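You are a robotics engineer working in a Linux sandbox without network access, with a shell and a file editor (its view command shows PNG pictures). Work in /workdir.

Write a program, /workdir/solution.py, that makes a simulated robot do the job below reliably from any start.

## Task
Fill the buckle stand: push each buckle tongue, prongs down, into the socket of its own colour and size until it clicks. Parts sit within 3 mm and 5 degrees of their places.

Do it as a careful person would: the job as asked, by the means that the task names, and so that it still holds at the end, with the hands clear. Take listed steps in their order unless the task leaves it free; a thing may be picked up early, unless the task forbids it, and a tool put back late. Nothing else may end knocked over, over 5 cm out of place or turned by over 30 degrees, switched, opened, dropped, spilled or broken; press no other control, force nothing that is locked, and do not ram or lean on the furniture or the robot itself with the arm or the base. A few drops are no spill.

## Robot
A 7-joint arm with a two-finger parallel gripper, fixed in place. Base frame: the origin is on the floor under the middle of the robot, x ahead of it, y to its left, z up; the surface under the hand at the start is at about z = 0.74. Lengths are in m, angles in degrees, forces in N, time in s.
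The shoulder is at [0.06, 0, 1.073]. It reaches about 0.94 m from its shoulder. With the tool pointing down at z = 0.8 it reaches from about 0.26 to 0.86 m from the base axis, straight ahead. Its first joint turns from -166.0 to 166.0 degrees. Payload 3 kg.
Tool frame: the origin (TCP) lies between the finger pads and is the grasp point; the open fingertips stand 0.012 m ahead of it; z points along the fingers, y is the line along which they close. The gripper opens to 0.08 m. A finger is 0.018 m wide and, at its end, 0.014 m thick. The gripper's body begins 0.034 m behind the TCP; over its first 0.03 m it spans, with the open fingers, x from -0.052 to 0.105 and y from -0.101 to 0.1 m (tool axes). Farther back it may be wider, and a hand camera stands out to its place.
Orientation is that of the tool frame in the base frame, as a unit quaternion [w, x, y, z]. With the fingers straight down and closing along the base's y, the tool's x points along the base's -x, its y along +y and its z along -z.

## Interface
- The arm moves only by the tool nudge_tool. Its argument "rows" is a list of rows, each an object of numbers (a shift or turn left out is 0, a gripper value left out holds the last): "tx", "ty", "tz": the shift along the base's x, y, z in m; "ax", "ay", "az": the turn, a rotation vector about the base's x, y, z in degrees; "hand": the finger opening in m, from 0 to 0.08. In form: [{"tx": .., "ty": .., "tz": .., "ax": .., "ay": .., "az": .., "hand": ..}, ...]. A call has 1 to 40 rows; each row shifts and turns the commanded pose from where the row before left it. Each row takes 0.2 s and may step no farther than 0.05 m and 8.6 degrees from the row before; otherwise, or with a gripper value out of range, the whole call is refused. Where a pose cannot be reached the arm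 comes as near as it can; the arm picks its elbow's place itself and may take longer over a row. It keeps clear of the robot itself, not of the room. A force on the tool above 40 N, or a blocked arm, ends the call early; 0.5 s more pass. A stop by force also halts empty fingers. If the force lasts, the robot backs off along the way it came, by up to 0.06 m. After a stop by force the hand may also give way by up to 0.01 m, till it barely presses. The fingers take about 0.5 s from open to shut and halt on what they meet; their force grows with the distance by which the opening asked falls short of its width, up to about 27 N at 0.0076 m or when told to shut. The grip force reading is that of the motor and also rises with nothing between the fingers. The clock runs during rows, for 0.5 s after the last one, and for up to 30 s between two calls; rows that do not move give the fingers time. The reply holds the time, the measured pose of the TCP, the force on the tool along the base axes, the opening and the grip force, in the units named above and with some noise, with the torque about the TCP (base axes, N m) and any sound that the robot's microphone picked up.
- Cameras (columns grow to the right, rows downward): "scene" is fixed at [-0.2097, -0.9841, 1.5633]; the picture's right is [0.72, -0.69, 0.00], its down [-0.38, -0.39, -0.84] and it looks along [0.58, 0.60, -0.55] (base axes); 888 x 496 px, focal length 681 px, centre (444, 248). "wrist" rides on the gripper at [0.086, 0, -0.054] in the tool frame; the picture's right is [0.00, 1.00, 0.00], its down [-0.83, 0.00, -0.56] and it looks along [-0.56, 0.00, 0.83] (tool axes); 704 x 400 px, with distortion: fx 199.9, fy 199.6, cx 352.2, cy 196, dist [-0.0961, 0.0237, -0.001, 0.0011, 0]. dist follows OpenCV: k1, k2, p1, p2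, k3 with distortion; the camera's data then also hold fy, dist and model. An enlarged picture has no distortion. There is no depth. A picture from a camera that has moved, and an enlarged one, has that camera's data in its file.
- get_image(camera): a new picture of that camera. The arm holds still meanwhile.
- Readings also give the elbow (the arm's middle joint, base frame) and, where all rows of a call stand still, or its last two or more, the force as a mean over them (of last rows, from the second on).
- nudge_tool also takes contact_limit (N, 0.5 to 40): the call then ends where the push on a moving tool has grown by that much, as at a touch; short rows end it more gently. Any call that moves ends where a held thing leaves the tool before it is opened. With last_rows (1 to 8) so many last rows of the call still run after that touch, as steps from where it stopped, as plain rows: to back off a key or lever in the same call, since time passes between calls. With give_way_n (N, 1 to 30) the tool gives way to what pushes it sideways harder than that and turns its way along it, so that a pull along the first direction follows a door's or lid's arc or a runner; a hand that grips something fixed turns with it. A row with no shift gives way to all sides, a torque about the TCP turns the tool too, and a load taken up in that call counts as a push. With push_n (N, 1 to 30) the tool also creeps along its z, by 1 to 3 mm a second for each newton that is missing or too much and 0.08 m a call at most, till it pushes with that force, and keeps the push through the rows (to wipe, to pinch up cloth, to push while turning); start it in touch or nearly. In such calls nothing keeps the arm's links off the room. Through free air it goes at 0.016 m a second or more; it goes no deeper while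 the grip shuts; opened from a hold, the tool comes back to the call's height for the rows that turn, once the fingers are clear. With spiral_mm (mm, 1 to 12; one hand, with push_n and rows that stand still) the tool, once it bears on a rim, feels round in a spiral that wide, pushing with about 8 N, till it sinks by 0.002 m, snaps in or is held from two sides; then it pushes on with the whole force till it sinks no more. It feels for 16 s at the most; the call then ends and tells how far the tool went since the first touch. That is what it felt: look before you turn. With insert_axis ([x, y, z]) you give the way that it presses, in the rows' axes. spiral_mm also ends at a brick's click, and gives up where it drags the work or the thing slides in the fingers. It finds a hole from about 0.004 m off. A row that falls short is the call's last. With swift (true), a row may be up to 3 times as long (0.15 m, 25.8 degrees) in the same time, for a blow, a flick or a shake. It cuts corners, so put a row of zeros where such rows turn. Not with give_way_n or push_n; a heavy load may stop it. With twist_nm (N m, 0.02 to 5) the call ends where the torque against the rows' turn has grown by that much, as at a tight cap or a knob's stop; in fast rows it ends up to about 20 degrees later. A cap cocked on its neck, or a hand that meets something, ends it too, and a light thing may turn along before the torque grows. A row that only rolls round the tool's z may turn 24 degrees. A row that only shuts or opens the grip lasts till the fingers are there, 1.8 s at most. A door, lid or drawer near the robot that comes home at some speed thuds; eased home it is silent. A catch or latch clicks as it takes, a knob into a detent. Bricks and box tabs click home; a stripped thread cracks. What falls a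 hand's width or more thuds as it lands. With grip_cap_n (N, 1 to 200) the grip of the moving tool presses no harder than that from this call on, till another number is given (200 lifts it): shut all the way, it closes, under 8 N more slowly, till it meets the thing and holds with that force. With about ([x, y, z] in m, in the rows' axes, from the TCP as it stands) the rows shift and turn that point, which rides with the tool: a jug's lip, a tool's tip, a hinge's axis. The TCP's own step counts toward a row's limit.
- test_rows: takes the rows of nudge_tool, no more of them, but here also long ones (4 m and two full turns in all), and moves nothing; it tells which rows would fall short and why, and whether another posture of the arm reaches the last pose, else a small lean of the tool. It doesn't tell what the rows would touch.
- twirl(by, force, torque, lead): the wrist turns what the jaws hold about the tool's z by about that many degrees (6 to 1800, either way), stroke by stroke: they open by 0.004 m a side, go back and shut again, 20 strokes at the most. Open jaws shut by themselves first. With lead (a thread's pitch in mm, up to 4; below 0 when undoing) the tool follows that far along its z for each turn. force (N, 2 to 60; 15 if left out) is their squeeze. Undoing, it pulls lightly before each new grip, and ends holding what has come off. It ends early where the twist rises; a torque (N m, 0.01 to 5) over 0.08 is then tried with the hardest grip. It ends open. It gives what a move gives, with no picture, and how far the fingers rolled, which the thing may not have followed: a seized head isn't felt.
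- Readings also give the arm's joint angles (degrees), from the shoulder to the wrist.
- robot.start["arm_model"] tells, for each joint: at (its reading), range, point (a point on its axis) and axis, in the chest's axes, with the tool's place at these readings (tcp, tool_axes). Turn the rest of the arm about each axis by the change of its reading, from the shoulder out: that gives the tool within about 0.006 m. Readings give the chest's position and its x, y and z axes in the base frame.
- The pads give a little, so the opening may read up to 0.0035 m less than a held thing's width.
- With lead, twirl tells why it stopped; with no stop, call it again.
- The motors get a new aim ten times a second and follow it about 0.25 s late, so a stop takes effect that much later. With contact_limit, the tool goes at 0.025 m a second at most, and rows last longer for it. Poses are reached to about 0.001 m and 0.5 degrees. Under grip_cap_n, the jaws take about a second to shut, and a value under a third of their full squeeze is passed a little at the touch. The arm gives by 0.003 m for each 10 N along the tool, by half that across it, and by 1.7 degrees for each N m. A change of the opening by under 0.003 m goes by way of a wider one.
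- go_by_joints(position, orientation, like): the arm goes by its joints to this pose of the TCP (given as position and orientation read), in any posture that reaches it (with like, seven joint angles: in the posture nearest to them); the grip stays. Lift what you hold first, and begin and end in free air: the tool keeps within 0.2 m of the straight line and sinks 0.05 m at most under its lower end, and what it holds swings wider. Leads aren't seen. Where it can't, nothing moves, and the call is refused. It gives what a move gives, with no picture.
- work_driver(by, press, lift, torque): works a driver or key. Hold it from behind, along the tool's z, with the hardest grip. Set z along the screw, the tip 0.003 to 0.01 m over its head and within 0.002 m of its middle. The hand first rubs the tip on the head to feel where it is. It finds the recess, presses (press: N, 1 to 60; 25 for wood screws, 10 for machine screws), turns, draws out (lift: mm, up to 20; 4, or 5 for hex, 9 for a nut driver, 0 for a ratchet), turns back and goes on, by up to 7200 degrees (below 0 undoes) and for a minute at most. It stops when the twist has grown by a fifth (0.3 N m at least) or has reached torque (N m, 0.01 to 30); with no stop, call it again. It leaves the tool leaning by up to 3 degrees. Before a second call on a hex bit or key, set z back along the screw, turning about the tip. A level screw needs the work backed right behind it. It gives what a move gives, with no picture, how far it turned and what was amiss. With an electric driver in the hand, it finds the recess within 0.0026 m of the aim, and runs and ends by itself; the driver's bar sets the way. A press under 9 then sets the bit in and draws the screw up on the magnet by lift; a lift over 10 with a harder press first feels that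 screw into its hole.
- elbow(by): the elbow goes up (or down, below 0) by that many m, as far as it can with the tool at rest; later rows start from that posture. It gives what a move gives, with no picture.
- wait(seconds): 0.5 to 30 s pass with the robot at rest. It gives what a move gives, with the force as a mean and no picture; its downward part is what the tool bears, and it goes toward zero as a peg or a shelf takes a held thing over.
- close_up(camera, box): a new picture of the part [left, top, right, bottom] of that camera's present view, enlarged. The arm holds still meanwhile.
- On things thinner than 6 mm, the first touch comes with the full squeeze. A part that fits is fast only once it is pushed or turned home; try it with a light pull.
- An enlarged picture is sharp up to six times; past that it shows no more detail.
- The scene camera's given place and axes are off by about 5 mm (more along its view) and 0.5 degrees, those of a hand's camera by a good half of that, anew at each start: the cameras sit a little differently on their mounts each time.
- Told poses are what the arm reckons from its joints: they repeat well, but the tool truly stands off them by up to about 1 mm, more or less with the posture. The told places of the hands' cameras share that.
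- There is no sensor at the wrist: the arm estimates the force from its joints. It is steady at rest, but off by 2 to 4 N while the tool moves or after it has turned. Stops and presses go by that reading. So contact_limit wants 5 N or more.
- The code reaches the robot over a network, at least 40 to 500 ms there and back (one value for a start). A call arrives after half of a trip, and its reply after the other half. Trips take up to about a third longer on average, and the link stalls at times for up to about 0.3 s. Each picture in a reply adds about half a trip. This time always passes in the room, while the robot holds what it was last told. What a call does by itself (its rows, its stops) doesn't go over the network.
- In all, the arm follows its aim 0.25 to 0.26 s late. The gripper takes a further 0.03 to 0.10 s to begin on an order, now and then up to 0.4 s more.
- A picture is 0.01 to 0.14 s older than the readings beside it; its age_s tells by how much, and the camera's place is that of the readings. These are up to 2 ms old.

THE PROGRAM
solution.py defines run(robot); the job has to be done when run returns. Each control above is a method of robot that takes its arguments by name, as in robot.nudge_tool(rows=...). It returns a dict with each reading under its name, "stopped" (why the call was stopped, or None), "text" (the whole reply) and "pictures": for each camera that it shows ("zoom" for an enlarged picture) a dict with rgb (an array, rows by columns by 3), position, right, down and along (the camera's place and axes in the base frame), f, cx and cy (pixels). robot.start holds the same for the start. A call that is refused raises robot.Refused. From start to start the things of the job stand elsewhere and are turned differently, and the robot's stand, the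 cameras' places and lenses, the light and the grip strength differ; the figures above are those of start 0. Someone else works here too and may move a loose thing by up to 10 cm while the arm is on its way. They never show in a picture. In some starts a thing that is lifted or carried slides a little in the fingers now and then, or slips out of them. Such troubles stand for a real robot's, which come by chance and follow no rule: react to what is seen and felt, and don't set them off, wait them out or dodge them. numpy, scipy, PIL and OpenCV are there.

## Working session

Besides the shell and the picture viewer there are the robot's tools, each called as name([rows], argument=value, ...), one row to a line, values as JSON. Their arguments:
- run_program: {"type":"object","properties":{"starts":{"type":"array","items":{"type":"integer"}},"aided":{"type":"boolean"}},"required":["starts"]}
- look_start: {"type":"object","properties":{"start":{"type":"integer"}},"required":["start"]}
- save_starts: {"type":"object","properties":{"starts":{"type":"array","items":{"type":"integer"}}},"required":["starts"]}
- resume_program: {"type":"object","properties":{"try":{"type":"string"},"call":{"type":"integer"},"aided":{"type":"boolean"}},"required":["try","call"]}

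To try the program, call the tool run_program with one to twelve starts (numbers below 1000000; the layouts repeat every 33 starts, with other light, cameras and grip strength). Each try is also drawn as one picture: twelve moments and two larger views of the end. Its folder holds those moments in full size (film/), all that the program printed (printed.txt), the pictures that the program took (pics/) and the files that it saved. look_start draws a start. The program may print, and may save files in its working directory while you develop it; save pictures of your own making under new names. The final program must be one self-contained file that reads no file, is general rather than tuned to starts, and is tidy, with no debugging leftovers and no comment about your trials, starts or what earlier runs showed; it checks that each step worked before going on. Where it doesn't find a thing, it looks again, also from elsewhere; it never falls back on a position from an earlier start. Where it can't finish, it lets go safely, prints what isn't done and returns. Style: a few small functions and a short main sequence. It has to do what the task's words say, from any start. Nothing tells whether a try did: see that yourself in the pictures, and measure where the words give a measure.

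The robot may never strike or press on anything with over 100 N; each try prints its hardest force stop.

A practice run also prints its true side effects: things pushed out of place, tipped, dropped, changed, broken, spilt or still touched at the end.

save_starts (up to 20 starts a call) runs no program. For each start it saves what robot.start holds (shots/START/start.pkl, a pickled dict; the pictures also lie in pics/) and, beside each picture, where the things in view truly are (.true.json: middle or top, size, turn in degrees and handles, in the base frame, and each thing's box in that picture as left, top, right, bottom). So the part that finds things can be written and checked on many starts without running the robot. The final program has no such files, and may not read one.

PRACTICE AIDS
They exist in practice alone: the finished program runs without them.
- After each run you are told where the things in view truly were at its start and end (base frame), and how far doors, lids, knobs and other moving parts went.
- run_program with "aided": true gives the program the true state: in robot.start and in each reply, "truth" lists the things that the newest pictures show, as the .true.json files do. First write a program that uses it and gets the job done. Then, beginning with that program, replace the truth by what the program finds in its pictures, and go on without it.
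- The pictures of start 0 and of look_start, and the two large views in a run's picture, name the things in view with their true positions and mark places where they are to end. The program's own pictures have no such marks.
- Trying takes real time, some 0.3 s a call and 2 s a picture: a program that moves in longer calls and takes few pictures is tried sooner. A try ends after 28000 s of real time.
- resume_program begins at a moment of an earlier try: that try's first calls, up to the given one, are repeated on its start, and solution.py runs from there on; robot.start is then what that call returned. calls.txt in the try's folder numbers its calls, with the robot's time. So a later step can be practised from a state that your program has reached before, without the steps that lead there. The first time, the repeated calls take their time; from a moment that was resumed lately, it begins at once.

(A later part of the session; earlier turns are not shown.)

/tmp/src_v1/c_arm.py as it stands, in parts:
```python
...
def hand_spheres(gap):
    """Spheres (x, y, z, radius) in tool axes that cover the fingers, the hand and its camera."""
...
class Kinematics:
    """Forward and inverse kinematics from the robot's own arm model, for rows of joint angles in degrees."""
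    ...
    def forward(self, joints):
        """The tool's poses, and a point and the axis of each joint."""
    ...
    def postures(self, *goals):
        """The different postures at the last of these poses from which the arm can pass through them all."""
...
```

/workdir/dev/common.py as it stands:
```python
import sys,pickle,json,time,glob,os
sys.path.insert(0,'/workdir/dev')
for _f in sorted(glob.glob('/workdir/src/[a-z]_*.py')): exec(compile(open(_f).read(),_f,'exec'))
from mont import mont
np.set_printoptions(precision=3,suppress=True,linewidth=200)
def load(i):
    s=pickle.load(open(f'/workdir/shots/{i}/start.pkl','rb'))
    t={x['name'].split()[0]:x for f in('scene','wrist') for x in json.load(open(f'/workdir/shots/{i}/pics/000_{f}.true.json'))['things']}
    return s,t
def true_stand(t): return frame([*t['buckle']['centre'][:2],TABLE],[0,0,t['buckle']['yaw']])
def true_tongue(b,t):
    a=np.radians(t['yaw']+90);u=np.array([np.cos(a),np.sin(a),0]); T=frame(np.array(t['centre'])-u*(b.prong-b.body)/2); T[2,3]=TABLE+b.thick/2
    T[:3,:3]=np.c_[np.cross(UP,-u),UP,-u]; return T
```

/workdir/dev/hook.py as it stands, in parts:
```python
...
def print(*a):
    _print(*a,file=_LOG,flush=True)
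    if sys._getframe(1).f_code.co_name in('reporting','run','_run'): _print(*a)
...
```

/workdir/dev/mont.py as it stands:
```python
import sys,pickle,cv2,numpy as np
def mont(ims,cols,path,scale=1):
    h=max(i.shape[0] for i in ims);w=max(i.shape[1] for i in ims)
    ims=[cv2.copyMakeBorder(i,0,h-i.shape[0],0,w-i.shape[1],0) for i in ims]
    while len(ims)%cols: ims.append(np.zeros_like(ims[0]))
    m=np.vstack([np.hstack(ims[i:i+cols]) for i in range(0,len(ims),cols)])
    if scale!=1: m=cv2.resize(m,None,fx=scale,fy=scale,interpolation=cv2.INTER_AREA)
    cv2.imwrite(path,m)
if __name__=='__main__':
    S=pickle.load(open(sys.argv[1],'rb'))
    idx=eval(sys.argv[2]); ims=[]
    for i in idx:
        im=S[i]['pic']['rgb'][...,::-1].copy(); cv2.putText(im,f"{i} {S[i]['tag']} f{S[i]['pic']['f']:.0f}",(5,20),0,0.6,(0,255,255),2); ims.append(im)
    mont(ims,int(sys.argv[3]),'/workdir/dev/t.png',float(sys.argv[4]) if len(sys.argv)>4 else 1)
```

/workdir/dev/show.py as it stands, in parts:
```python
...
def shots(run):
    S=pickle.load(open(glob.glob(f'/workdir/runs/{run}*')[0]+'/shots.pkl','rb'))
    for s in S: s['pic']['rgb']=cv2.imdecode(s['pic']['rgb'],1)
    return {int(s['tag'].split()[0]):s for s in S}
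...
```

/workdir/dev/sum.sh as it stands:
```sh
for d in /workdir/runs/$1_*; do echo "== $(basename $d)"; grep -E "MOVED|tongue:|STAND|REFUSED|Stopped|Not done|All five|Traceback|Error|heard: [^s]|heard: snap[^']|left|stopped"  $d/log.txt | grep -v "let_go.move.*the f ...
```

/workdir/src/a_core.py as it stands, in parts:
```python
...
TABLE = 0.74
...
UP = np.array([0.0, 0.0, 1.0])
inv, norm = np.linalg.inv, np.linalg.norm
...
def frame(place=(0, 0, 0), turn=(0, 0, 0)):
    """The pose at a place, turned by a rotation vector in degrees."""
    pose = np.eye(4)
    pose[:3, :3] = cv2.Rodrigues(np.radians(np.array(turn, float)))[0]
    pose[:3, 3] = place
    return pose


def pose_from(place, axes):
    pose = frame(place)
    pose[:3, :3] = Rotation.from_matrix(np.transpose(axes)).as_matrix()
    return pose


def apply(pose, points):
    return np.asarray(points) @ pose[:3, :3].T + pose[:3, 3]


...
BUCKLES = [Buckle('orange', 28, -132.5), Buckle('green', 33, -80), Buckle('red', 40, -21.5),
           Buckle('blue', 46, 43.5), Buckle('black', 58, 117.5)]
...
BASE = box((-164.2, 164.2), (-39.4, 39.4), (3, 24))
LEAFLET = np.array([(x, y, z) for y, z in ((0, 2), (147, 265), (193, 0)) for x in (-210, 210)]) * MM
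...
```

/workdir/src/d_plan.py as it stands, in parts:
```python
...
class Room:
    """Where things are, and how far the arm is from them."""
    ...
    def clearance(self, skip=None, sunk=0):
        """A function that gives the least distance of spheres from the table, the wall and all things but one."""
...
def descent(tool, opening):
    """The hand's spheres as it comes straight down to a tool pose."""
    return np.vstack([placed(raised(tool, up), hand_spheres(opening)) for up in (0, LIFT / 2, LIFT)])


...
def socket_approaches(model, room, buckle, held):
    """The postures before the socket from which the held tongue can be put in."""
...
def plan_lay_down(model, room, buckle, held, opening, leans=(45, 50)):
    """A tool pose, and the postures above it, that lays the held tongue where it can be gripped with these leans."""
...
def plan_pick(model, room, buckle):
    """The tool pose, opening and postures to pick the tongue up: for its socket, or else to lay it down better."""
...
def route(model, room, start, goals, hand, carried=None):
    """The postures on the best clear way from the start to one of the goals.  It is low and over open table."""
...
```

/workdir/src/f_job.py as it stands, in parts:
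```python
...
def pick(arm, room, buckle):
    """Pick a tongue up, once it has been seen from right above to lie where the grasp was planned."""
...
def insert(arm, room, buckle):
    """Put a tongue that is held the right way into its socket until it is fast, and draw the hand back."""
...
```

```bash
cd /workdir; cat > dev/margins.py <<'E'
import re,sys,glob,numpy as np
for f in sorted(glob.glob(f'/workdir/runs/{sys.argv[1]}_*/log.txt')):
    out=[];h=None;prev=None;slides=[]
    for l in open(f):
        m=re.search(r'held \[(.*?)\] lean ([-\d.]+)',l)
        if m:
            h=np.array(m[1].split(),float);lean=float(m[2])
            if prev is not None and (np.abs(h-prev[0]).max()>1.5 or abs(lean-prev[1])>3): slides.append(f'{c[:3]} {(h-prev[0]).round(0)} {lean-prev[1]:.0f}')
            prev=h,lean
        if '{hand' in l: prev=None
        m=re.search(r'fit (orange|green|red|blue|black)',l)
        if m: c=m[1]
        if 'press/move' in l and 'contact_limit' in l:
            a=np.radians(lean); sh=re.search(r'sh ([-\d.]+)',l)[1]
            out.append(f"{c[:3]} m{(h[0]-9)*np.cos(a)+(h[2]-12)*np.sin(a):.1f} l{lean:.0f} sh{sh}"+('' if 'snap' in l else ' NOSNAP'))
        if 'pop' in l: out[-1]+=' POP'
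    print(f.split('/')[-2],' | '.join(out),'SLIDES' if slides else '',*slides)
E
bash dev/sum.sh 020 220; python dev/margins.py 020; python dev/margins.py 019 | grep -o "^019_start[0-9]*\|SLIDES.*"
```

```text
== 020_start48
All five tongues are home.
== 020_start49
50 t66 insert/press/move 4x{tx-0.0002, tz0.0009, ax0.0802, ay-0.076} p[0.5915 0.3181 0.8256] e[ 0.2 0.3 -0.1] F[-1.2 0.4 2.7] g0.0274 q[ 66 37 -32 118 136 22 -127]  TIP [ -0.5   0.1 -22.6] sh 1.8 Fy -0.6 ['heard: pop']
All five tongues are home.
== 020_start52
All five tongues are home.
== 020_start53
All five tongues are home.
== 020_start55
92 t105 insert/releas/grip 1x{hand0.041} p[ 0.4427 -0.5245 0.8284] e[ 0.2 -0.2 -0.2] F[ 0.1 -0.1 -0.3] g0.0412 q[ -24 38 -28 112 130 20 -123]   ['heard: pop']
All five tongues are home.
== 020_start56
All five tongues are home.
== 020_start57
   142 wrist pick/find_t/spot_t STAND UPDATE [-6.1 11.   0.3] [ 0.   0.  -0.9]
   165 wrist pick/find_t/spot_t STAND UPDATE [11.9 -6.6  0. ] [0. 0. 1.]
All five tongues are home.
== 020_start58
All five tongues are home.
== 020_start59
All five tongues are home.
== 020_start60
All five tongues are home.
== 020_start62
All five tongues are home.
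== 020_start64
All five tongues are home.
020_start48 ora m4.7 l46 sh0.3 | gre m5.9 l46 sh0.5 | red m6.5 l46 sh0.6 | blu m5.8 l45 sh0.4 | bla m6.3 l39 sh0.3 
020_start49 ora m3.7 l46 sh0.8 POP | ora m3.7 l46 sh0.7 | gre m4.5 l46 sh0.9 | red m4.4 l46 sh0.8 | blu m4.9 l38 sh0.7 | bla m5.4 l45 sh1.1 
020_start52 ora m3.9 l46 sh0.4 | gre m4.6 l31 sh0.8 | red m4.3 l38 sh1.1 | blu m5.7 l49 sh1.1 | bla m6.4 l50 sh1.3 SLIDES blu [-1. -0.  1.] 4 bla [-2.  0.  2.] 5
020_start53 ora m5.3 l47 sh1.1 | gre m7.8 l50 sh1.2 | red m10.2 l45 sh1.3 | blu m10.2 l45 sh1.1 | bla m6.4 l45 sh1.1 SLIDES gre [2. 0. 2.] -0 red [ 4. -0.  4.] -1 blu [-0. -0.  6.] 6
020_start55 ora m4.6 l46 sh0.9 | gre m4.8 l46 sh1.0 POP | gre m4.8 l46 sh0.9 | red m4.0 l38 sh1.1 | blu m5.3 l38 sh0.7 | bla m5.2 l45 sh1.0 
020_start56 ora m6.2 l45 sh0.1 | gre m5.6 l46 sh0.4 | red m5.2 l32 sh-0.1 | blu m5.9 l31 sh0.1 | bla m6.6 l45 sh0.5 
020_start57 ora m4.3 l46 sh0.6 | gre m3.9 l46 sh0.6 | red m5.5 l46 sh0.7 | blu m4.4 l45 sh1.0 | bla m5.5 l45 sh1.1 
020_start58 ora m6.3 l46 sh0.2 | gre m7.2 l49 sh0.7 | red m12.9 l40 sh0.1 | blu m9.2 l49 sh0.3 | bla m11.4 l47 sh0.2 SLIDES red [4. 0. 6.] 1 blu [-1. -0.  3.] 4 bla [1. 0. 3.] 2
020_start59 ora m5.5 l46 sh0.6 | gre m5.7 l46 sh0.8 | red m5.9 l46 sh0.4 | blu m6.8 l46 sh0.4 | bla m6.3 l38 sh0.5 
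020_start60 ora m5.8 l46 sh0.1 | gre m6.2 l46 sh0.2 | red m7.0 l46 sh-0.0 | blu m7.2 l45 sh0.1 | bla m7.2 l45 sh0.6 NOSNAP | bla m7.2 l45 sh-0.1 
020_start62 ora m5.2 l31 sh-0.5 | gre m5.8 l46 sh0.3 | red m11.6 l43 sh0.1 | blu m10.1 l47 sh0.4 | bla m9.3 l52 sh1.3 NOSNAP | bla m9.3 l52 sh0.4 SLIDES red [5. 0. 4.] -2 blu [0. 0. 3.] 2 bla [-2.  0.  4.] 7
020_start64 ora m5.3 l46 sh0.0 | gre m5.8 l45 sh0.8 | red m6.1 l46 sh0.2 | blu m6.8 l46 sh0.4 | bla m7.1 l45 sh0.7 
019_start11
019_start12
SLIDES red [ 3. -0.  2.] -1
019_start17
019_start21
019_start28
SLIDES ora [-2.  0.  7.] 6 red [-1.  0.  2.] 2 blu [-1. -0.  1.] 4 blu [4. 0. 4.] -2 bla [-2.  0.  2.] 5 bla [3. 0. 2.] -2
019_start38
SLIDES ora [-3.  0.  8.] 7 blu [ 3. -0.  3.] -2
019_start40
SLIDES blu [ 1. -0.  4.] 2 bla [-1.  0.  1.] 3
019_start41
SLIDES blu [1. 0. 2.] 1 bla [4. 0. 4.] -2
019_start42
019_start43
SLIDES gre [-2.  0.  1.] 4 red [-0. -0.  6.] 4
019_start46
019_start47
```

View /workdir/runs/020_start62/film.png

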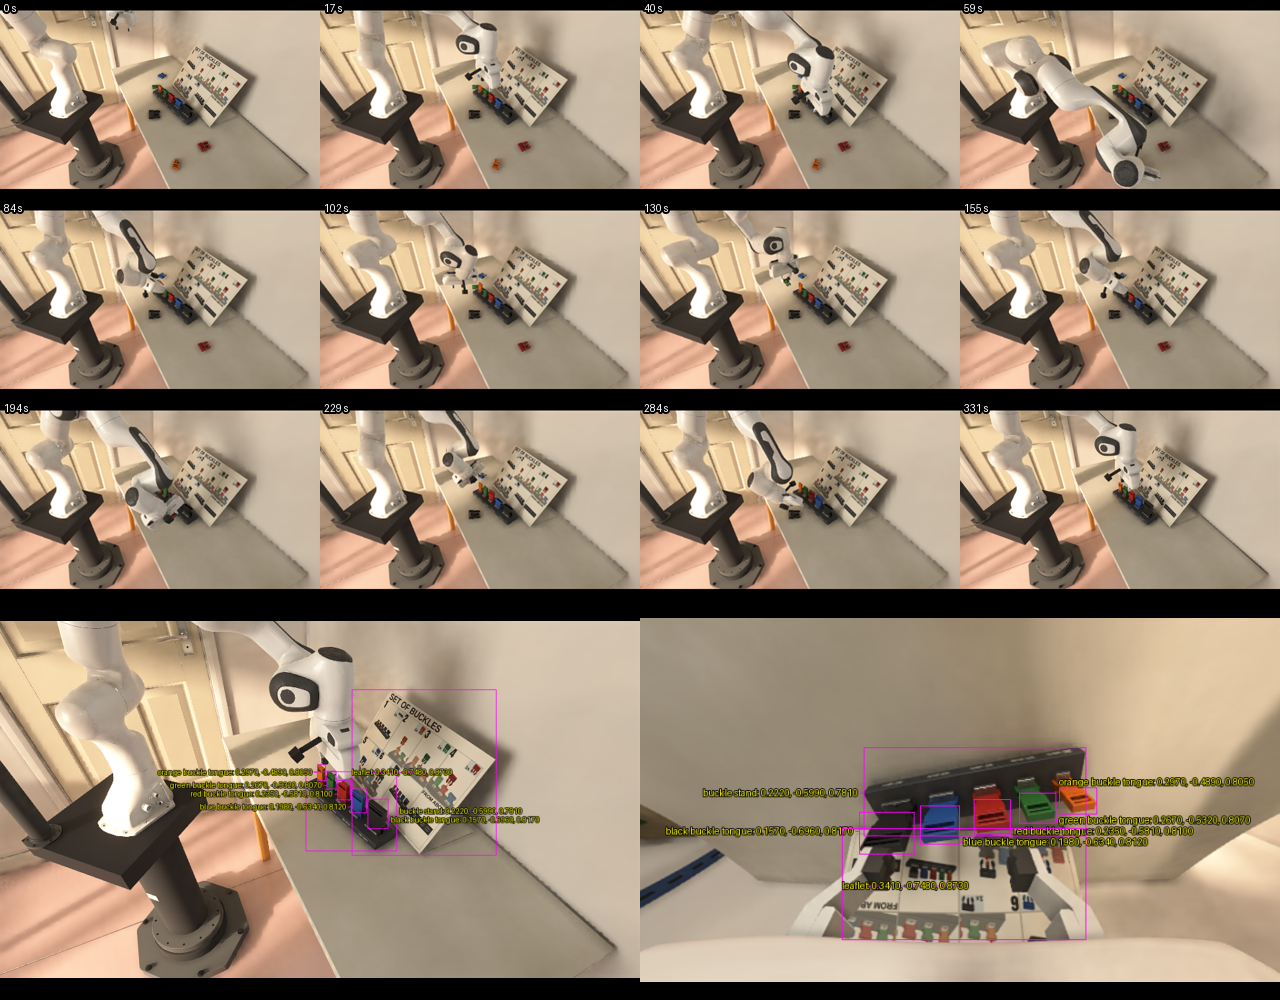

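```bash
cd /workdir; cat > dev/moves.py <<'E'
import re,sys,glob,numpy as np
for f in sorted(glob.glob(f'/workdir/runs/{sys.argv[1]}_*/log.txt')):
    last={};out=[];low=[];lay=0
    for l in open(f):
        m=re.search(r'(\d+) (\w+) (\S+) guess (\w+) ([\d.]+) at \[(.*?)\]',l)
        if m:
            c,s,p=m[4],float(m[5]),np.array(m[6].split(),float)
            if m[3]=='pick': last.pop(c,None); cur=c; continue
            if s>0.5:
                if c in last and np.linalg.norm(p-last[c])>0.012: out.append(f'{m[1]}:{c}:{np.linalg.norm(p-last[c])*1e3:.0f}mm({m[2]} {s})')
                last[c]=p
                if s<0.62: low.append(f'{c[:3]}{s}')
            elif s>0.4: low.append(f'({c[:3]}{s})')
        if 'let_go/grip' in l: lay+=1
    print(f.split('/')[-2],'lay',lay,*out,'| low',*low)
E
python dev/moves.py 020; python dev/show.py 020_start57 "[142,165]" 2 0.9
```

```text
020_start48 lay 0 | low
020_start49 lay 0 | low (bla0.5)
020_start52 lay 0 | low (blu0.48) (blu0.49)
020_start53 lay 0 | low blu0.58
020_start55 lay 0 | low (blu0.45)
020_start56 lay 0 | low red0.58 bla0.55
020_start57 lay 1 | low blu0.51 (gre0.43) (blu0.49)
020_start58 lay 0 | low (blu0.45)
020_start59 lay 1 | low (blu0.49) (blu0.44) (blu0.49) (blu0.44) (blu0.41) (blu0.43)
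020_start60 lay 2 | low
020_start62 lay 0 | low (bla0.41) (blu0.48) blu0.58
020_start64 lay 0 31:blue:973mm(wrist 0.56) 63:blue:971mm(wrist 0.94) | low bla0.6 blu0.56 (gre0.43) bla0.54 bla0.54
```

View /workdir/dev/t.png

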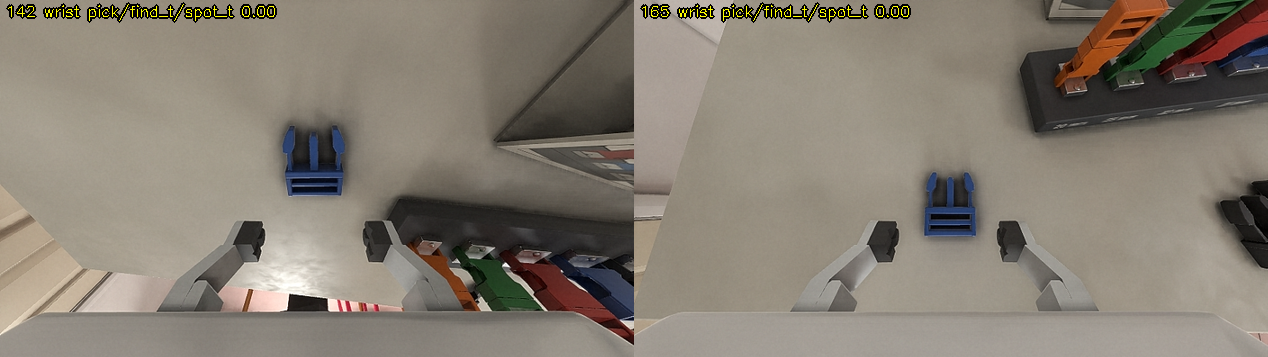

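```bash
cd /workdir; grep -n "guess" runs/020_start64/log.txt | cut -c1-150 | head -40; python dev/show.py 020_start64 "[29,30,31,32,62,63]" 3 0.6
```

```text
12:   14 wrist survey/survey/spot_t guess green 0.75 at [ 0.6324 -0.0824  0.7458] up [ 0.  1. -0.] yaw -91.0 
13:   15 wrist survey/survey/spot_t guess blue 0.78 at [0.7346 0.0307 0.7467] up [0. 1. 0.] yaw -105.6 
14:   16 wrist survey/survey/spot_t guess black 0.60 at [ 0.573  -0.232   0.7478] up [-0.  1. -0.] yaw -84.6 
15:   18 scene survey/survey/spot_t guess orange 0.96 at [ 0.5779 -0.607   0.7461] up [-0.  1. -0.] yaw -96.5 
16:   19 scene survey/survey/spot_t guess red 0.95 at [ 0.6547 -0.6301  0.7477] up [-0.01  1.   -0.  ] yaw -89.0 
18:   22 scene pick/find_t/spot_t guess orange 0.96 at [ 0.5779 -0.607   0.7461] up [-0.  1. -0.] yaw -96.5 
25:   30 wrist pick/find_t/spot_t guess orange 0.77 at [ 0.5769 -0.6075  0.7475] up [0. 1. 0.] yaw -96.0 
26:   31 wrist pick/find_t/spot_t guess blue 0.56 at [ 0.6006 -0.9328  0.7629] up [-1.  0. -0.] yaw -193.7 
30:   35 wrist pick guess orange 0.78 at [ 0.5771 -0.6083  0.7466] up [-0.  1. -0.] yaw -96.3 
54:   57 scene pick/find_t/spot_t guess green 0.43 at [ 0.6328 -0.0818  0.7458] up [0. 1. 0.] yaw -90.9 
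58:   62 wrist pick/find_t/spot_t guess green 0.84 at [ 0.6326 -0.0826  0.7459] up [ 0.    1.   -0.01] yaw -91.3 
59:   63 wrist pick/find_t/spot_t guess blue 0.94 at [0.7336 0.0287 0.7478] up [ 0.01  1.   -0.01] yaw -106.0 
66:   70 wrist pick/find_t/spot_t guess green 0.79 at [ 0.6323 -0.0832  0.7468] up [-0.  1. -0.] yaw -90.8 
70:   74 wrist pick guess green 0.85 at [ 0.6328 -0.0833  0.7465] up [-0.  1. -0.] yaw -90.2 
98:   98 scene pick/find_t/spot_t guess red 0.96 at [ 0.6548 -0.63    0.7476] up [-0.01  1.   -0.  ] yaw -89.0 
106:   106 wrist pick/find_t/spot_t guess red 0.79 at [ 0.6537 -0.6304  0.7474] up [-0.  1. -0.] yaw -89.0 
107:   107 wrist pick/find_t/spot_t guess blue 0.34 at [ 0.6204 -0.9072  0.7465] up [ 0.  1. -0.] yaw -181.6 
108:   108 wrist pick/find_t/spot_t guess blue 0.40 at [ 0.8536 -0.9142  0.7625] up [-1.  0.  0.] yaw -143.6 
112:   112 wrist pick guess red 0.91 at [ 0.6536 -0.6304  0.7472] up [-0.  1. -0.] yaw -89.0 
138:   136 wrist pick/find_t/spot_t guess blue 0.74 at [0.7337 0.0279 0.7477] up [-0.01  1.   -0.  ] yaw -105.9 
139:   137 wrist pick/find_t/spot_t guess black 0.85 at [ 0.5731 -0.2313  0.7475] up [-0.  1. -0.] yaw -84.7 
150:   148 wrist pick/find_t/spot_t guess blue 0.97 at [0.7344 0.0295 0.7479] up [-0.  1. -0.] yaw -105.9 
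151:   149 wrist pick/find_t/spot_t guess black 0.54 at [ 0.5739 -0.2322  0.7473] up [0. 1. 0.] yaw -84.4 
155:   153 wrist pick guess blue 0.96 at [0.7346 0.0292 0.7478] up [-0.  1. -0.] yaw -105.7 
181:   177 wrist pick/find_t/spot_t guess black 0.89 at [ 0.573  -0.231   0.7477] up [-0.  1. -0.] yaw -84.4 
187:   184 wrist pick/find_t/spot_t guess black 0.54 at [ 0.5734 -0.232   0.7485] up [-0.  1.  0.] yaw -84.5 
191:   188 wrist pick guess black 0.65 at [ 0.5735 -0.2324  0.7484] up [-0.  1. -0.] yaw -84.5 
```

View /workdir/dev/t.png

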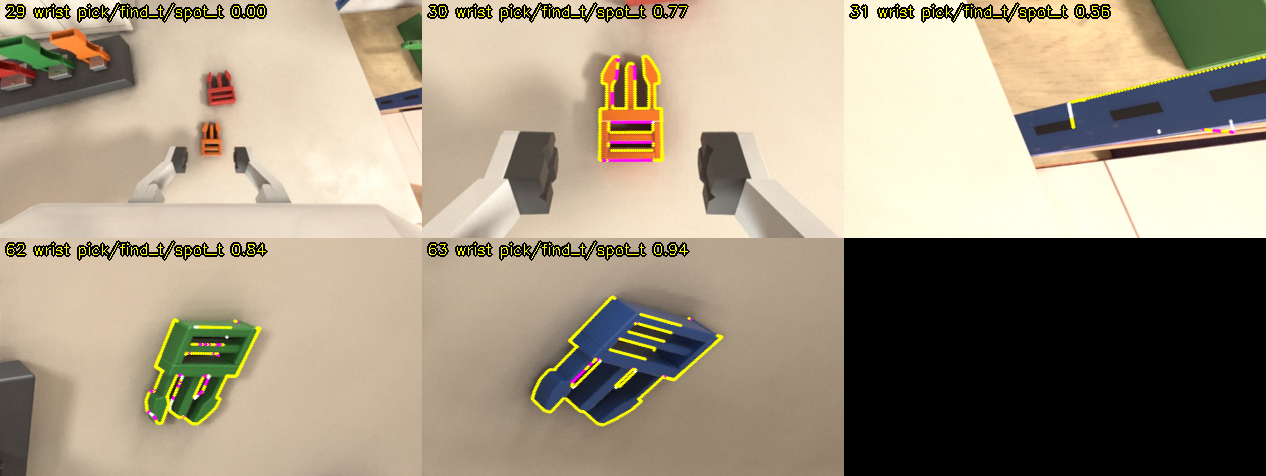

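```bash
cd /workdir; cat > /tmp/vis.py <<'E'
import sys; sys.path.insert(0,'/workdir/dev')
from common import *
rows=[]
for d in sorted(glob.glob('/workdir/runs/019_*')+glob.glob('/workdir/runs/020_*')):
    S=pickle.load(open(d+'/shots.pkl','rb')); stand,leaf,_=pickle.load(open(d+'/room.pkl','rb'))
    G=[(s,f) for s in S for f in s['fits'] if np.shape(f[3])==(3,)]
    for s,(c,P,sc,place) in G:
        b=next(b for b in BUCKLES if b.colour==c)
        true=any(f[0]==c and f[2]>.5 and s2['tag'].endswith('pick') and norm(apply(f[1],b.middle)-apply(P,b.middle))<.02 for s2,f in G)
        p=s['pic']; pose=pose_from(p['position'],[p[a] for a in('right','down','along')])@s['offset']
        q=apply(inv(pose)@P,b.tongue.corners); px=q[:,:2]/q[:,2:].clip(.01)*p['f']+(p['cx'],p['cy'])
        size=cv2.imdecode(p['rgb'],1).shape[1::-1]
        vis=np.mean(((px>0)&(px<size)).all(1))
        rows.append((true,c,sc,vis,os.path.basename(d),s['tag'],apply(inv(leaf),apply(P,b.middle)).round(2)))
print(len(rows),sum(r[0] for r in rows))
print('false, top'); [print(r[1],round(r[2],2),round(r[3],2),*r[4:]) for r in sorted([r for r in rows if not r[0]],key=lambda r:-r[2]*r[3])[:14]]
print('true, low'); [print(r[1],round(r[2],2),round(r[3],2),*r[4:]) for r in sorted([r for r in rows if r[0]],key=lambda r:r[2]*r[3])[:45]]
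E
python /tmp/vis.py
```

```text
740 609
false, top
black 0.86 1.0 019_start28 18 wrist survey/survey/spot_t [-0.1  -0.26  0.01]
black 0.82 1.0 019_start28 204 scene pick/find_t/spot_t [-0.1  -0.26  0.01]
black 0.7 1.0 019_start28 211 wrist pick/find_t/spot_t [-0.1  -0.26  0.01]
black 0.84 0.77 019_start28 133 wrist pick/find_t/spot_t [-0.1  -0.26  0.01]
orange 0.47 1.0 019_start42 19 scene survey/survey/spot_t [-0.04 -0.34  0.02]
black 0.43 1.0 019_start11 164 wrist pick/find_t/spot_t [-0.18 -0.07  0.03]
black 0.43 1.0 019_start11 170 wrist pick/find_t/spot_t [-0.18 -0.07  0.03]
blue 0.46 0.91 019_start11 30 wrist pick/find_t/spot_t [ 0.67 -0.15  0.02]
blue 0.41 0.98 020_start59 36 wrist pick/find_t/spot_t [ 0.65 -0.2   0.01]
red 0.4 1.0 019_start11 89 wrist pick/find_t/spot_t [0.31 0.04 0.02]
orange 0.39 1.0 019_start28 20 scene survey/survey/spot_t [-0.05 -0.36  0.01]
blue 0.43 0.91 020_start59 112 wrist pick/find_t/spot_t [ 0.62 -0.15  0.01]
blue 0.45 0.83 020_start58 111 wrist pick/find_t/spot_t [ 0.57 -0.15  0.02]
black 0.37 1.0 020_start57 144 wrist pick/find_t/spot_t [-0.27 -0.35  0.01]
true, low
blue 0.89 0.22 019_start43 68 wrist pick/find_t/spot_t [-0.3  -0.02  0.01]
blue 0.89 0.22 019_start43 64 wrist pick/find_t/spot_t [-0.3  -0.02  0.01]
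black 0.2 1.0 020_start48 175 scene pick/find_t/spot_t [-0.15 -0.19  0.01]
black 0.25 0.82 020_start55 121 wrist pick/find_t/spot_t [ 0.03 -0.22  0.01]
black 0.85 0.25 020_start64 137 wrist pick/find_t/spot_t [-0.05 -0.21  0.01]
black 0.27 0.95 019_start41 81 wrist pick/find_t/spot_t [ 0.03 -0.22  0.01]
green 0.29 1.0 020_start49 67 scene pick/find_t/spot_t [-0.28 -0.15  0.01]
black 0.32 0.94 019_start41 86 wrist pick/find_t/spot_t [ 0.03 -0.22  0.01]
blue 0.32 0.97 020_start55 150 wrist pick/find_t/spot_t [-0.38  0.02  0.02]
blue 0.96 0.32 019_start11 64 wrist pick/find_t/spot_t [-0.24 -0.07  0.01]
black 0.38 0.81 020_start57 160 wrist pick/find_t/spot_t [-0.03 -0.24  0.01]
blue 0.32 1.0 020_start53 55 scene pick/find_t/spot_t [-0.25 -0.09  0.01]
blue 0.33 1.0 020_start59 159 wrist pick/find_t/spot_t [-0.33 -0.07  0.01]
blue 0.35 1.0 020_start52 25 scene pick/find_t/spot_t [-0.25 -0.11  0.01]
blue 0.35 1.0 020_start52 20 scene survey/survey/spot_t [-0.25 -0.11  0.01]
black 0.35 1.0 019_start11 193 wrist pick/find_t/spot_t [ 0.06 -0.24  0.01]
blue 0.36 1.0 019_start12 136 wrist pick/find_t/spot_t [-0.27  0.08  0.01]
red 0.36 1.0 019_start40 96 wrist pick/find_t/spot_t [0.28 0.04 0.01]
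green 0.99 0.38 020_start55 58 wrist pick/find_t/spot_t [-0.31 -0.2   0.01]
black 0.89 0.42 020_start64 177 wrist pick/find_t/spot_t [-0.05 -0.21  0.01]
blue 0.39 1.0 020_start56 142 wrist pick/find_t/spot_t [-0.33  0.01  0.01]
blue 0.39 1.0 019_start43 133 wrist pick/find_t/spot_t [-0.31 -0.01  0.01]
red 0.85 0.47 020_start57 15 wrist survey/survey/spot_t [ 0.2  -0.18  0.01]
black 0.42 1.0 019_start21 219 scene pick/find_t/spot_t [-0.03 -0.2   0.01]
green 0.43 1.0 020_start64 57 scene pick/find_t/spot_t [-0.2  -0.15  0.01]
blue 0.94 0.46 019_start28 165 wrist pick/find_t/spot_t [-0.32 -0.1   0.01]
red 0.58 0.75 019_start17 95 wrist pick/find_t/spot_t [ 0.19 -0.1   0.01]
blue 0.44 1.0 020_start59 27 scene pick/find_t/spot_t [-0.33 -0.07  0.01]
blue 0.44 1.0 020_start59 22 scene survey/survey/spot_t [-0.33 -0.07  0.01]
blue 0.45 1.0 020_start55 153 scene pick/find_t/spot_t [-0.37  0.03  0.01]
black 0.54 0.88 020_start64 149 wrist pick/find_t/spot_t [-0.04 -0.21  0.01]
blue 0.48 1.0 020_start52 14 wrist survey/survey/spot_t [-0.25 -0.11  0.01]
blue 0.49 1.0 020_start59 15 wrist survey/survey/spot_t [-0.33 -0.07  0.01]
blue 0.49 1.0 020_start59 24 wrist pick/find_t/spot_t [-0.33 -0.07  0.01]
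blue 0.49 1.0 020_start52 22 wrist pick/find_t/spot_t [-0.25 -0.11  0.01]
blue 0.88 0.56 019_start47 151 wrist pick/find_t/spot_t [-0.38 -0.02  0.01]
black 0.5 1.0 020_start49 159 wrist pick/find_t/spot_t [ 0.01 -0.24  0.01]
blue 0.91 0.56 020_start52 57 wrist pick/find_t/spot_t [-0.25 -0.11  0.01]
blue 0.51 1.0 020_start57 16 wrist survey/survey/spot_t [-0.34 -0.05  0.01]
red 0.92 0.56 020_start60 14 wrist survey/survey/spot_t [ 0.18 -0.2   0.01]
red 0.88 0.59 019_start12 16 wrist survey/survey/spot_t [ 0.34 -0.03  0.01]
blue 0.53 1.0 019_start12 23 wrist pick/find_t/spot_t [-0.28  0.08  0.01]
black 0.54 1.0 019_start43 16 wrist survey/survey/spot_t [ 0.01 -0.27  0.01]
black 0.54 1.0 020_start64 184 wrist pick/find_t/spot_t [-0.05 -0.21  0.01]
blue 0.54 1.0 019_start12 17 wrist survey/survey/spot_t [-0.28  0.08  0.01]
```

```bash
cd /workdir; grep -n "guess black\|held" runs/019_start28/log.txt | tail -12 | cut -c1-170; python dev/show.py 019_start28 "[211,215,216,217]" 2 0.8; cat dev/pt.sh; cat dev/show.py
```

```text
206:   202 wrist pick/find_t/spot_t guess black 0.10 at [0.3211 0.3444 0.7473] up [0. 1. 0.] yaw -232.5 true [0.262, 0.258, 0.748] -38.0 90
208:   204 scene pick/find_t/spot_t guess black 0.82 at [0.2619 0.2581 0.7484] up [-0.  1. -0.] yaw -38.0 true [0.262, 0.258, 0.748] -38.0 90
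215:   211 wrist pick/find_t/spot_t guess black 0.70 at [0.2621 0.258  0.7484] up [ 0.  1. -0.] yaw -38.1 true [0.262, 0.258, 0.748] -38.0 90
219:   215 wrist pick guess black 0.21 at [0.2511 0.2464 0.7479] up [ 0.  1. -0.] yaw -218.1 true [0.264, 0.258, 0.748] -37.0 89
222:   held [-12.8  -0.9  -2.7] lean -135.0 x [-0.004 -1.    -0.004] tries 1 best 0.76
232:   227 wrist pick/find_t/spot_t guess black 0.64 at [0.6029 0.1215 0.749 ] up [-0.  1. -0.] yaw 17.1 true [0.603, 0.121, 0.748] 17.0 90
237:   232 wrist pick/find_t/spot_t guess black 0.74 at [0.6013 0.1209 0.7485] up [-0.  1. -0.] yaw 17.1 true [0.603, 0.121, 0.748] 17.0 90
241:   236 wrist pick guess black 0.81 at [0.6    0.1211 0.7484] up [-0.  1. -0.] yaw 17.2 true [0.602, 0.121, 0.748] 17.0 90
244:   held [10.9 -0.9 21.6] lean 45.0 x [ 0.002  1.    -0.004] tries 1 best 0.96
253:   held [ 9.3 -0.9 23.1] lean 49.8 x [ 0.005  1.    -0.006] tries 1 best 0.94
259:   held [11.9 -0.9 25.3] lean 47.6 x [ 0.004  1.    -0.004] tries 4 best 0.89
263:   held [11.9 -0.9 25.3] lean 47.6 x [ 0.006  1.    -0.007] tries 1 best 0.90
cd /workdir; export OMP_NUM_THREADS=1 OPENBLAS_NUM_THREADS=1
(python dev/plantest.py "range(0,33,2)" > /tmp/p0.txt 2>&1 &  python dev/plantest.py "range(1,33,2)" > /tmp/p1.txt 2>&1; wait); sort -n -s /tmp/p0.txt /tmp/p1.txt | sed 's/\.[] ]/ /g;s/  */ /g' > /tmp/p.txt; grep -c LAY /tmp/p.txt; grep -c FAIL /tmp/p.txt; grep -E "FAIL|Error|line" /tmp/p.txt
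exec(open('/workdir/dev/common.py').read())
def shots(run):
    S=pickle.load(open(glob.glob(f'/workdir/runs/{run}*')[0]+'/shots.pkl','rb'))
    for s in S: s['pic']['rgb']=cv2.imdecode(s['pic']['rgb'],1)
    return {int(s['tag'].split()[0]):s for s in S}
BK={b.colour:b for b in BUCKLES}
def drawfit(v,shape,pose,im,sc):
    ids,px,n,off,w=v.edges(shape,pose,2.5)
    for p,o,ww in zip(px*sc-.5,off,w):
        cv2.circle(im,(int(p[0]*8),int(p[1]*8)),8,(0,255,255) if ww>.2 and abs(o)<1.5 else ((255,0,255) if ww>.2 else (255,255,255)),-1,cv2.LINE_AA,3)
if __name__=='__main__':
    S=shots(sys.argv[1]); ims=[]; sc=float(sys.argv[4]) if len(sys.argv)>4 else 1
    for i in eval(sys.argv[2]):
        if i not in S: continue
        s=S[i]; v=View(s['pic'],s['offset']); k=704*sc/s['pic']['rgb'].shape[1]; im=cv2.resize(s['pic']['rgb'][...,::-1],None,fx=k,fy=k,interpolation=cv2.INTER_CUBIC); score=0
        if s['fits']:
            name,P,score,_=max(s['fits'],key=lambda f:f[2]); drawfit(v,stand_shape() if name=='stand' else BK[name].tongue,P,im,k)
        cv2.putText(im,f"{s['tag'][:60]} {score:.2f}",(5,16),0,0.5,(0,0,0),3); cv2.putText(im,f"{s['tag'][:60]} {score:.2f}",(5,16),0,0.5,(0,255,255),1); ims.append(im)
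    mont(ims,int(sys.argv[3]),'/workdir/dev/t.png')
```

View /workdir/dev/t.png

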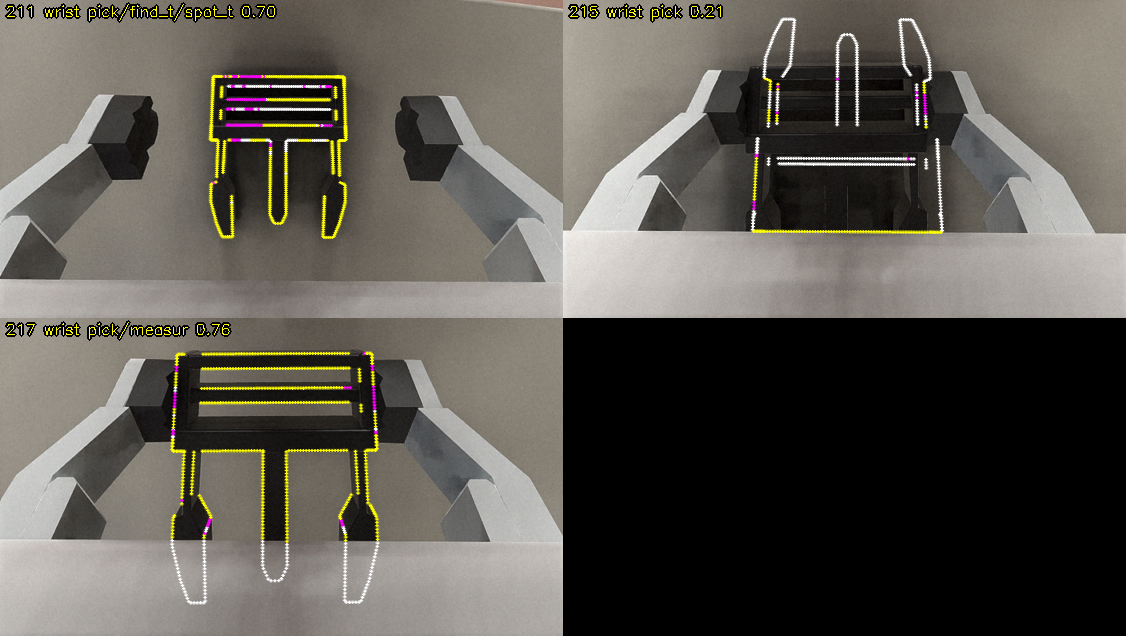

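```bash
cd /workdir; cat dev/plantest.py; cat dev/exp_head.py; ls dev shots | head -80
```

```text
exec(open('/workdir/dev/common.py').read())
res=pickle.load(open('dev/leaflets.pkl','rb'))
def desc(path,k,q):
    P=k.forward(path)[0][:,:3,3]; return f"n{len(path)} h{P[:,2].max()-TABLE:.2f} dq{np.abs(path[-1]-q).max():.0f}"
for i in eval(sys.argv[1]):
    s,t=load(i); k=Kinematics(s); room=Room(true_stand(t),res[i]); q=np.array(s['joint angles'])
    for b in BUCKLES: room.loose[b]=true_tongue(b,t[b.colour]); room.seen_table.append(apply(room.loose[b],b.tongue.corners))
    for b in BUCKLES:
        out=[];t0=time.time()
        try:
            for rep in range(3):
                tool,op,post=plan_pick(k,room,b); held=inv(tool)@room.loose[b]
                path=route(k,room,q,post,hand_spheres(.08)); out.append(f"pick sk{np.degrees(np.arccos(min(1,abs(held[1,0])))):.0f} op{op*1000:.0f} cl{room.clearance(b,.1)(descent(tool,op))*1000:.0f} {np.degrees(np.arcsin(tool[2,0])):.0f} {desc(path,k,q)} q{path[-1].round()}"); q=path[-1]
                hand=np.vstack([hand_spheres(op),[*apply(held,b.middle),0.035]])
                post=socket_approaches(k,room,b,held)
                if post: break
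                lay=plan_lay_down(k,room,b,held,op)
                path=route(k,room,q,lay[1],hand,b); out.append(f"LAY {norm((lay[0]-tool)[:3,3]):.2f} {desc(path,k,q)}"); q=path[-1]; room.loose[b]=lay[0]@held
            path=route(k,room,q,post,hand,b); out.append(f"ins({len(post)}) {desc(path,k,q)} q{path[-1].round()}"); q=path[-1]
        except Trouble as e: out.append('FAIL '+str(e))
        del room.loose[b]; room.filled.append(b)
        print(i,b.colour,'%.1fs'%(time.time()-t0),' | '.join(out),flush=True)
import numpy as np
np.set_printoptions(precision=2, suppress=True, linewidth=200)
class E:
    def __init__(s,robot): s.r=robot; s.p0=np.array(robot.start['position']); s.show('start',robot.start)
    def show(s,tag,r): print(tag,'d',((np.array(r['position'])-s.p0)*1e3).round(1),'F',np.array(r['contact_force']),'T',np.array(r['torque']),'g',r['finger_gap'],r['text'].partition('heard:')[2].strip(),(r['stopped'] or '')[:60])
    def go(s,n=1,k={},**row):
        r=s.r.nudge_tool(rows=[row]*n,**k); s.show(f'{n}x{row}{k or ""}',r); return r
dev:
base.py
build.sh
bundle.py
common.py
eng.py
exp.py
exp_head.py
fit_stand.py
fit_tongue.py
handgeo.py
hook.py
kin.py
leaf.py
leaflets.pkl
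margins.py
mont.py
moves.py
ortho.py
plantest.py
plotlay.py
pt.sh
reach.py
reach2.py
sheet.py
sheet0.png
sheet1.png
sheet2.png
show.py
showfits.py
sum.sh
t.png
t1.py
t2.png
t2.py
t3.py
t4.py
t5.py
t6.py
t7.py
t8.py
tongue_x.npy

shots:
0
1
10
11
12
13
14
15
16
17
18
19
2
20
21
22
23
24
25
26
27
28
29
3
30
31
32
4
5
6
7
8
9
```

```bash
cd /workdir; cat > dev/laystats.py <<'E'
exec(open('/workdir/dev/common.py').read())
res=pickle.load(open('dev/leaflets.pkl','rb'))
L=[]
for i in range(33):
    s,t=load(i); leaf=res[i]; st=true_stand(t)
    L.append(dict(leaf=leaf,stand=inv(leaf)@st,tong={b.colour:inv(leaf)@true_tongue(b,t[b.colour]) for b in BUCKLES},start={k:v for k,v in s.items() if k!='pictures'}))
pickle.dump(L,open('dev/layouts.pkl','wb'))
def yaw(T): return np.degrees(np.arctan2(T[1,0],T[0,0]))
print('robot in leaflet frame',np.array([inv(l['leaf'])[:2,3] for l in L]).T.round(2))
print('shoulder z',np.array([l['start']['chest position'][2] for l in L]).round(2))
print('leaf yaw',np.array([yaw(l['leaf']) for l in L]).round())
print('stand',np.percentile([[*l['stand'][:2,3],(yaw(l['stand'])+90)%180-90] for l in L],[0,10,50,90,100],axis=0).T)
for b in BUCKLES:
    print(b.colour,np.percentile([[*apply(l['tong'][b.colour],b.middle)[:2],(yaw(l['tong'][b.colour])+90)%180-90,norm(apply(l['leaf']@l['tong'][b.colour],b.middle)[:2])] for l in L],[0,10,50,90,100],axis=0).T.round(2).tolist())
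def gap(A,B):
    from scipy.spatial import ConvexHull
    return max((np.c_[P[:,:2],np.ones(len(P))]@ConvexHull(Q[:,:2]).equations.T).min(0).max() for P,Q in((A,B),(B,A)))
tt=[min(gap(apply(l['tong'][a.colour],a.tongue.corners),apply(l['tong'][b.colour],b.tongue.corners)) for a,b in itertools.combinations(BUCKLES,2)) for l in L]
ts=[min(gap(apply(l['tong'][a.colour],a.tongue.corners),apply(l['stand'],BASE)) for a in BUCKLES) for l in L]
tl=[min(gap(apply(l['tong'][a.colour],a.tongue.corners),LEAFLET) for a in BUCKLES) for l in L]
sl=[gap(apply(l['stand'],BASE),LEAFLET) for l in L]
for n,v in(('tt',tt),('ts',ts),('tl',tl),('sl',sl)): print(n,(np.sort(v)*1e3).round())
E
python dev/laystats.py
```

```text
robot in leaflet frame [[-0.35 -0.13 -0.21 -0.19 -0.15 -0.21 -0.32  0.06 -0.27 -0.36 -0.28  0.01 -0.13 -0.35 -0.23 -0.28 -0.35 -0.22 -0.21 -0.3  -0.04 -0.28 -0.25 -0.45 -0.14 -0.23 -0.23 -0.28 -0.11 -0.28 -0.12 -0.3
  -0.34]
 [-0.7  -0.82 -0.66 -0.78 -0.65 -0.8  -0.76 -0.78 -0.7  -0.65 -0.78 -0.76 -0.73 -0.72 -0.7  -0.66 -0.72 -0.88 -0.79 -0.73 -0.86 -0.73 -0.77 -0.71 -0.82 -0.69 -0.73 -0.87 -0.63 -0.68 -0.76 -0.78
  -0.73]]
shoulder z [1.07 1.07 1.07 1.07 1.07 1.07 1.07 1.07 1.07 1.07 1.07 1.07 1.07 1.07 1.07 1.07 1.07 1.07 1.07 1.07 1.07 1.07 1.07 1.07 1.07 1.07 1.07 1.07 1.07 1.07 1.07 1.07 1.07]
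leaf yaw [ -91.  -47. -134.  -89.  -88.  -44.  -45.  -44.  -43.  -42.  -45.  -45.  -42.  -44.  -88.  -44.  -44.  -93.  -49.    1.  -42.  -84. -133.  -41.  -45.  -85.  -90.  -90.  -44. -136. -133.  -89.  -47.]
stand [[ -0.108  -0.096  -0.014   0.043   0.066]
 [ -0.113  -0.103  -0.089  -0.078  -0.068]
 [-11.    -10.     -2.      9.8    13.   ]]
orange [[0.1, 0.19, 0.26, 0.32, 0.4], [-0.31, -0.28, -0.21, -0.12, -0.05], [-10.0, -6.2, 23.0, 51.6, 58.0], [0.46, 0.63, 0.73, 0.85, 0.93]]
green [[-0.41, -0.37, -0.29, -0.18, -0.1], [-0.29, -0.27, -0.21, -0.12, -0.06], [-55.0, -42.8, -12.0, 16.8, 21.0], [0.4, 0.45, 0.57, 0.64, 0.75]]
red [[0.12, 0.18, 0.27, 0.33, 0.35], [-0.22, -0.18, -0.1, -0.0, 0.05], [-60.0, -56.0, -19.0, 0.0, 15.0], [0.6, 0.71, 0.85, 0.91, 0.95]]
blue [[-0.4, -0.38, -0.32, -0.25, -0.19], [-0.2, -0.12, -0.05, 0.04, 0.08], [-28.0, -17.8, 10.0, 37.8, 42.0], [0.54, 0.58, 0.71, 0.83, 0.89]]
black [[-0.17, -0.09, -0.02, 0.06, 0.21], [-0.28, -0.26, -0.23, -0.2, -0.19], [-42.0, -28.6, -1.0, 27.6, 31.0], [0.37, 0.49, 0.58, 0.65, 0.67]]
tt [ 23.  27.  35.  36.  38.  39.  45.  47.  47.  54.  57.  60.  65.  68.  70.  70.  70.  71.  80.  81.  82.  90.  91.  95.  96. 107. 112. 115. 116. 118. 119. 123. 128.]
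ts [27. 27. 27. 29. 32. 32. 32. 33. 35. 39. 40. 41. 41. 45. 46. 47. 48. 48. 48. 49. 50. 53. 55. 58. 59. 60. 60. 61. 66. 68. 68. 73. 80.]
tl [ 32.  37.  39.  39.  42.  45.  47.  50.  60.  61.  66.  67.  67.  68.  68.  70.  73.  74.  80.  82.  85.  87.  91.  91.  92.  92.  94. 110. 115. 115. 116. 130. 140.]
sl [18. 21. 21. 22. 22. 22. 23. 26. 26. 27. 29. 30. 30. 30. 31. 31. 31. 32. 33. 33. 34. 34. 34. 35. 35. 37. 37. 39. 39. 43. 43. 52. 59.]
```

```bash
cd /workdir; cat > dev/synth.py <<'E'
exec(open('/workdir/dev/common.py').read())
L=pickle.load(open('dev/layouts.pkl','rb'))
def gap(A,B): return max((np.c_[P[:,:2],np.ones(len(P))]@ConvexHull(Q[:,:2]).equations.T).min(0).max() for P,Q in((A,B),(B,A)))
def jitter(T,rng,d,a,about=None):
    c=T[:3,3] if about is None else about
    return frame(c+np.r_[rng.uniform(-d,d,2),0],UP*rng.uniform(-a,a))@frame(-c)@T
def synth(seed,moved=0):
    rng=np.random.default_rng(seed); pick=lambda:L[rng.integers(33)]
    A=pick(); leaf=jitter(A['leaf'],rng,.03,3)
    while True:
        st=jitter(pick()['stand'],rng,.01,3)
        if gap(apply(st,BASE),LEAFLET)>.016: break
    T={}
    for b in BUCKLES:
        for n in range(2000):
            t=jitter(pick()['tong'][b.colour],rng,.03+moved,15); P=apply(t,b.tongue.corners)
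            if gap(P,apply(st,BASE))>.022 and gap(P,LEAFLET)>.025 and all(gap(P,apply(u,c.tongue.corners))>.018 for c,u in T.items()) and .35<norm(apply(leaf@t,b.middle)[:2])<.955 and -.32<apply(t,b.middle)[1]<.1: break
        T[b]=t
    room=Room(leaf@st,leaf)
    for b in BUCKLES: room.loose[b]=leaf@T[b]; room.seen_table.append(apply(room.loose[b],b.tongue.corners))
    return Kinematics(A['start']),room,np.array(A['start']['joint angles'])
def do(k,room,q,b,out):
    for rep in range(4):
        tool,op,post=plan_pick(k,room,b); held=inv(tool)@room.loose[b]
        path=route(k,room,q,post,hand_spheres(op)); out.append(f"pick sk{np.degrees(np.arccos(min(1,abs(held[1,0])))):.0f} op{op*1000:.0f} cl{room.clearance(b,.1)(descent(tool,op))*1000:.0f} {np.degrees(np.arcsin(tool[2,0])):.0f}"); q=path[-1]
        hand=np.vstack([hand_spheres(op),[*apply(held,b.middle),0.035]])
        post=socket_approaches(k,room,b,held)
        if post: break
        lay=plan_lay_down(k,room,b,held,op)
        path=route(k,room,q,lay[1],hand,b); out.append(f"LAY {norm((lay[0]-tool)[:3,3]):.2f}"); q=path[-1]; room.loose[b]=lay[0]@held
    path=route(k,room,q,post,hand,b); out.append(f"ins h{k.forward(path)[0][:,2,3].max()-TABLE:.2f}"); del room.loose[b]; room.filled.append(b)
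    return path[-1]
if __name__=='__main__':
  for i in eval(sys.argv[1]):
    k,room,q=synth(i); 
    try:
        for across,turn in ((-0.05,-50),(0,0),(0.05,50)):
            q=route(k,room,q,k.postures(room.leaflet @ frame((across, -0.16, 0.2), UP * (turn - 90)) @ frame(turn=(180, 0, 0))),hand_spheres(.08))[-1]
    except Trouble as e: print(i,'FAIL lookout',across,turn)
    for rnd in range(2):
      for b in BUCKLES:
        if b in room.filled: continue
        out=[];t0=time.time(); p=apply(room.loose[b],b.middle)
        try: q=do(k,room,q,b,out)
        except Trouble as e: out.append(('FAIL ' if rnd else 'LATER ')+str(e)+f' r{norm(p[:2]):.2f} at {apply(inv(room.leaflet),p)[:2]}')
        print(i,b.colour,'%.1fs'%(time.time()-t0),' | '.join(out),flush=True)
E
export OMP_NUM_THREADS=1 OPENBLAS_NUM_THREADS=1; (timeout 560 python dev/synth.py "range(0,200,2)" > /tmp/s0.txt 2>&1 & timeout 560 python dev/synth.py "range(1,200,2)" > /tmp/s1.txt 2>&1; wait); cat /tmp/s0.txt /tmp/s1.txt > /tmp/s.txt; wc -l /tmp/s.txt; grep -c LAY /tmp/s.txt; grep -E "FAIL|LATER|Error|line" /tmp/s.txt | sort -n | head -60
```

```text
1009 /tmp/s.txt
97
8 orange 21.0s LATER the hand cannot get at the tongue r0.95 at [ 0.272 -0.147]
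8 orange 23.1s FAIL the hand cannot get at the tongue r0.95 at [ 0.272 -0.147]
12 blue 6.6s LATER the hand cannot get at the tongue r0.91 at [-0.301  0.003]
12 blue 6.7s FAIL the hand cannot get at the tongue r0.91 at [-0.301  0.003]
19 red 5.1s LATER the hand cannot get at the tongue r0.95 at [0.279 0.038]
19 red 5.6s FAIL the hand cannot get at the tongue r0.95 at [0.279 0.038]
20 red 5.7s FAIL the hand cannot get at the tongue r0.95 at [0.3   0.055]
20 red 6.1s LATER the hand cannot get at the tongue r0.95 at [0.3   0.055]
61 red 7.5s LATER the hand cannot get at the tongue r0.94 at [ 0.271 -0.053]
61 red 8.6s FAIL the hand cannot get at the tongue r0.94 at [ 0.271 -0.053]
116 blue 10.6s FAIL the hand cannot get at the tongue r0.93 at [-0.411  0.   ]
116 blue 11.5s LATER the hand cannot get at the tongue r0.93 at [-0.411  0.   ]
148 red 7.2s FAIL the hand cannot get at the tongue r0.95 at [0.308 0.026]
148 red 7.8s LATER the hand cannot get at the tongue r0.95 at [0.308 0.026]
152 orange 19.8s LATER the hand cannot get at the tongue r0.91 at [ 0.366 -0.139]
152 orange 24.2s FAIL the hand cannot get at the tongue r0.91 at [ 0.366 -0.139]
196 red 4.5s FAIL the hand cannot get at the tongue r0.95 at [0.299 0.059]
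196 red 4.5s LATER the hand cannot get at the tongue r0.95 at [0.299 0.059]
```

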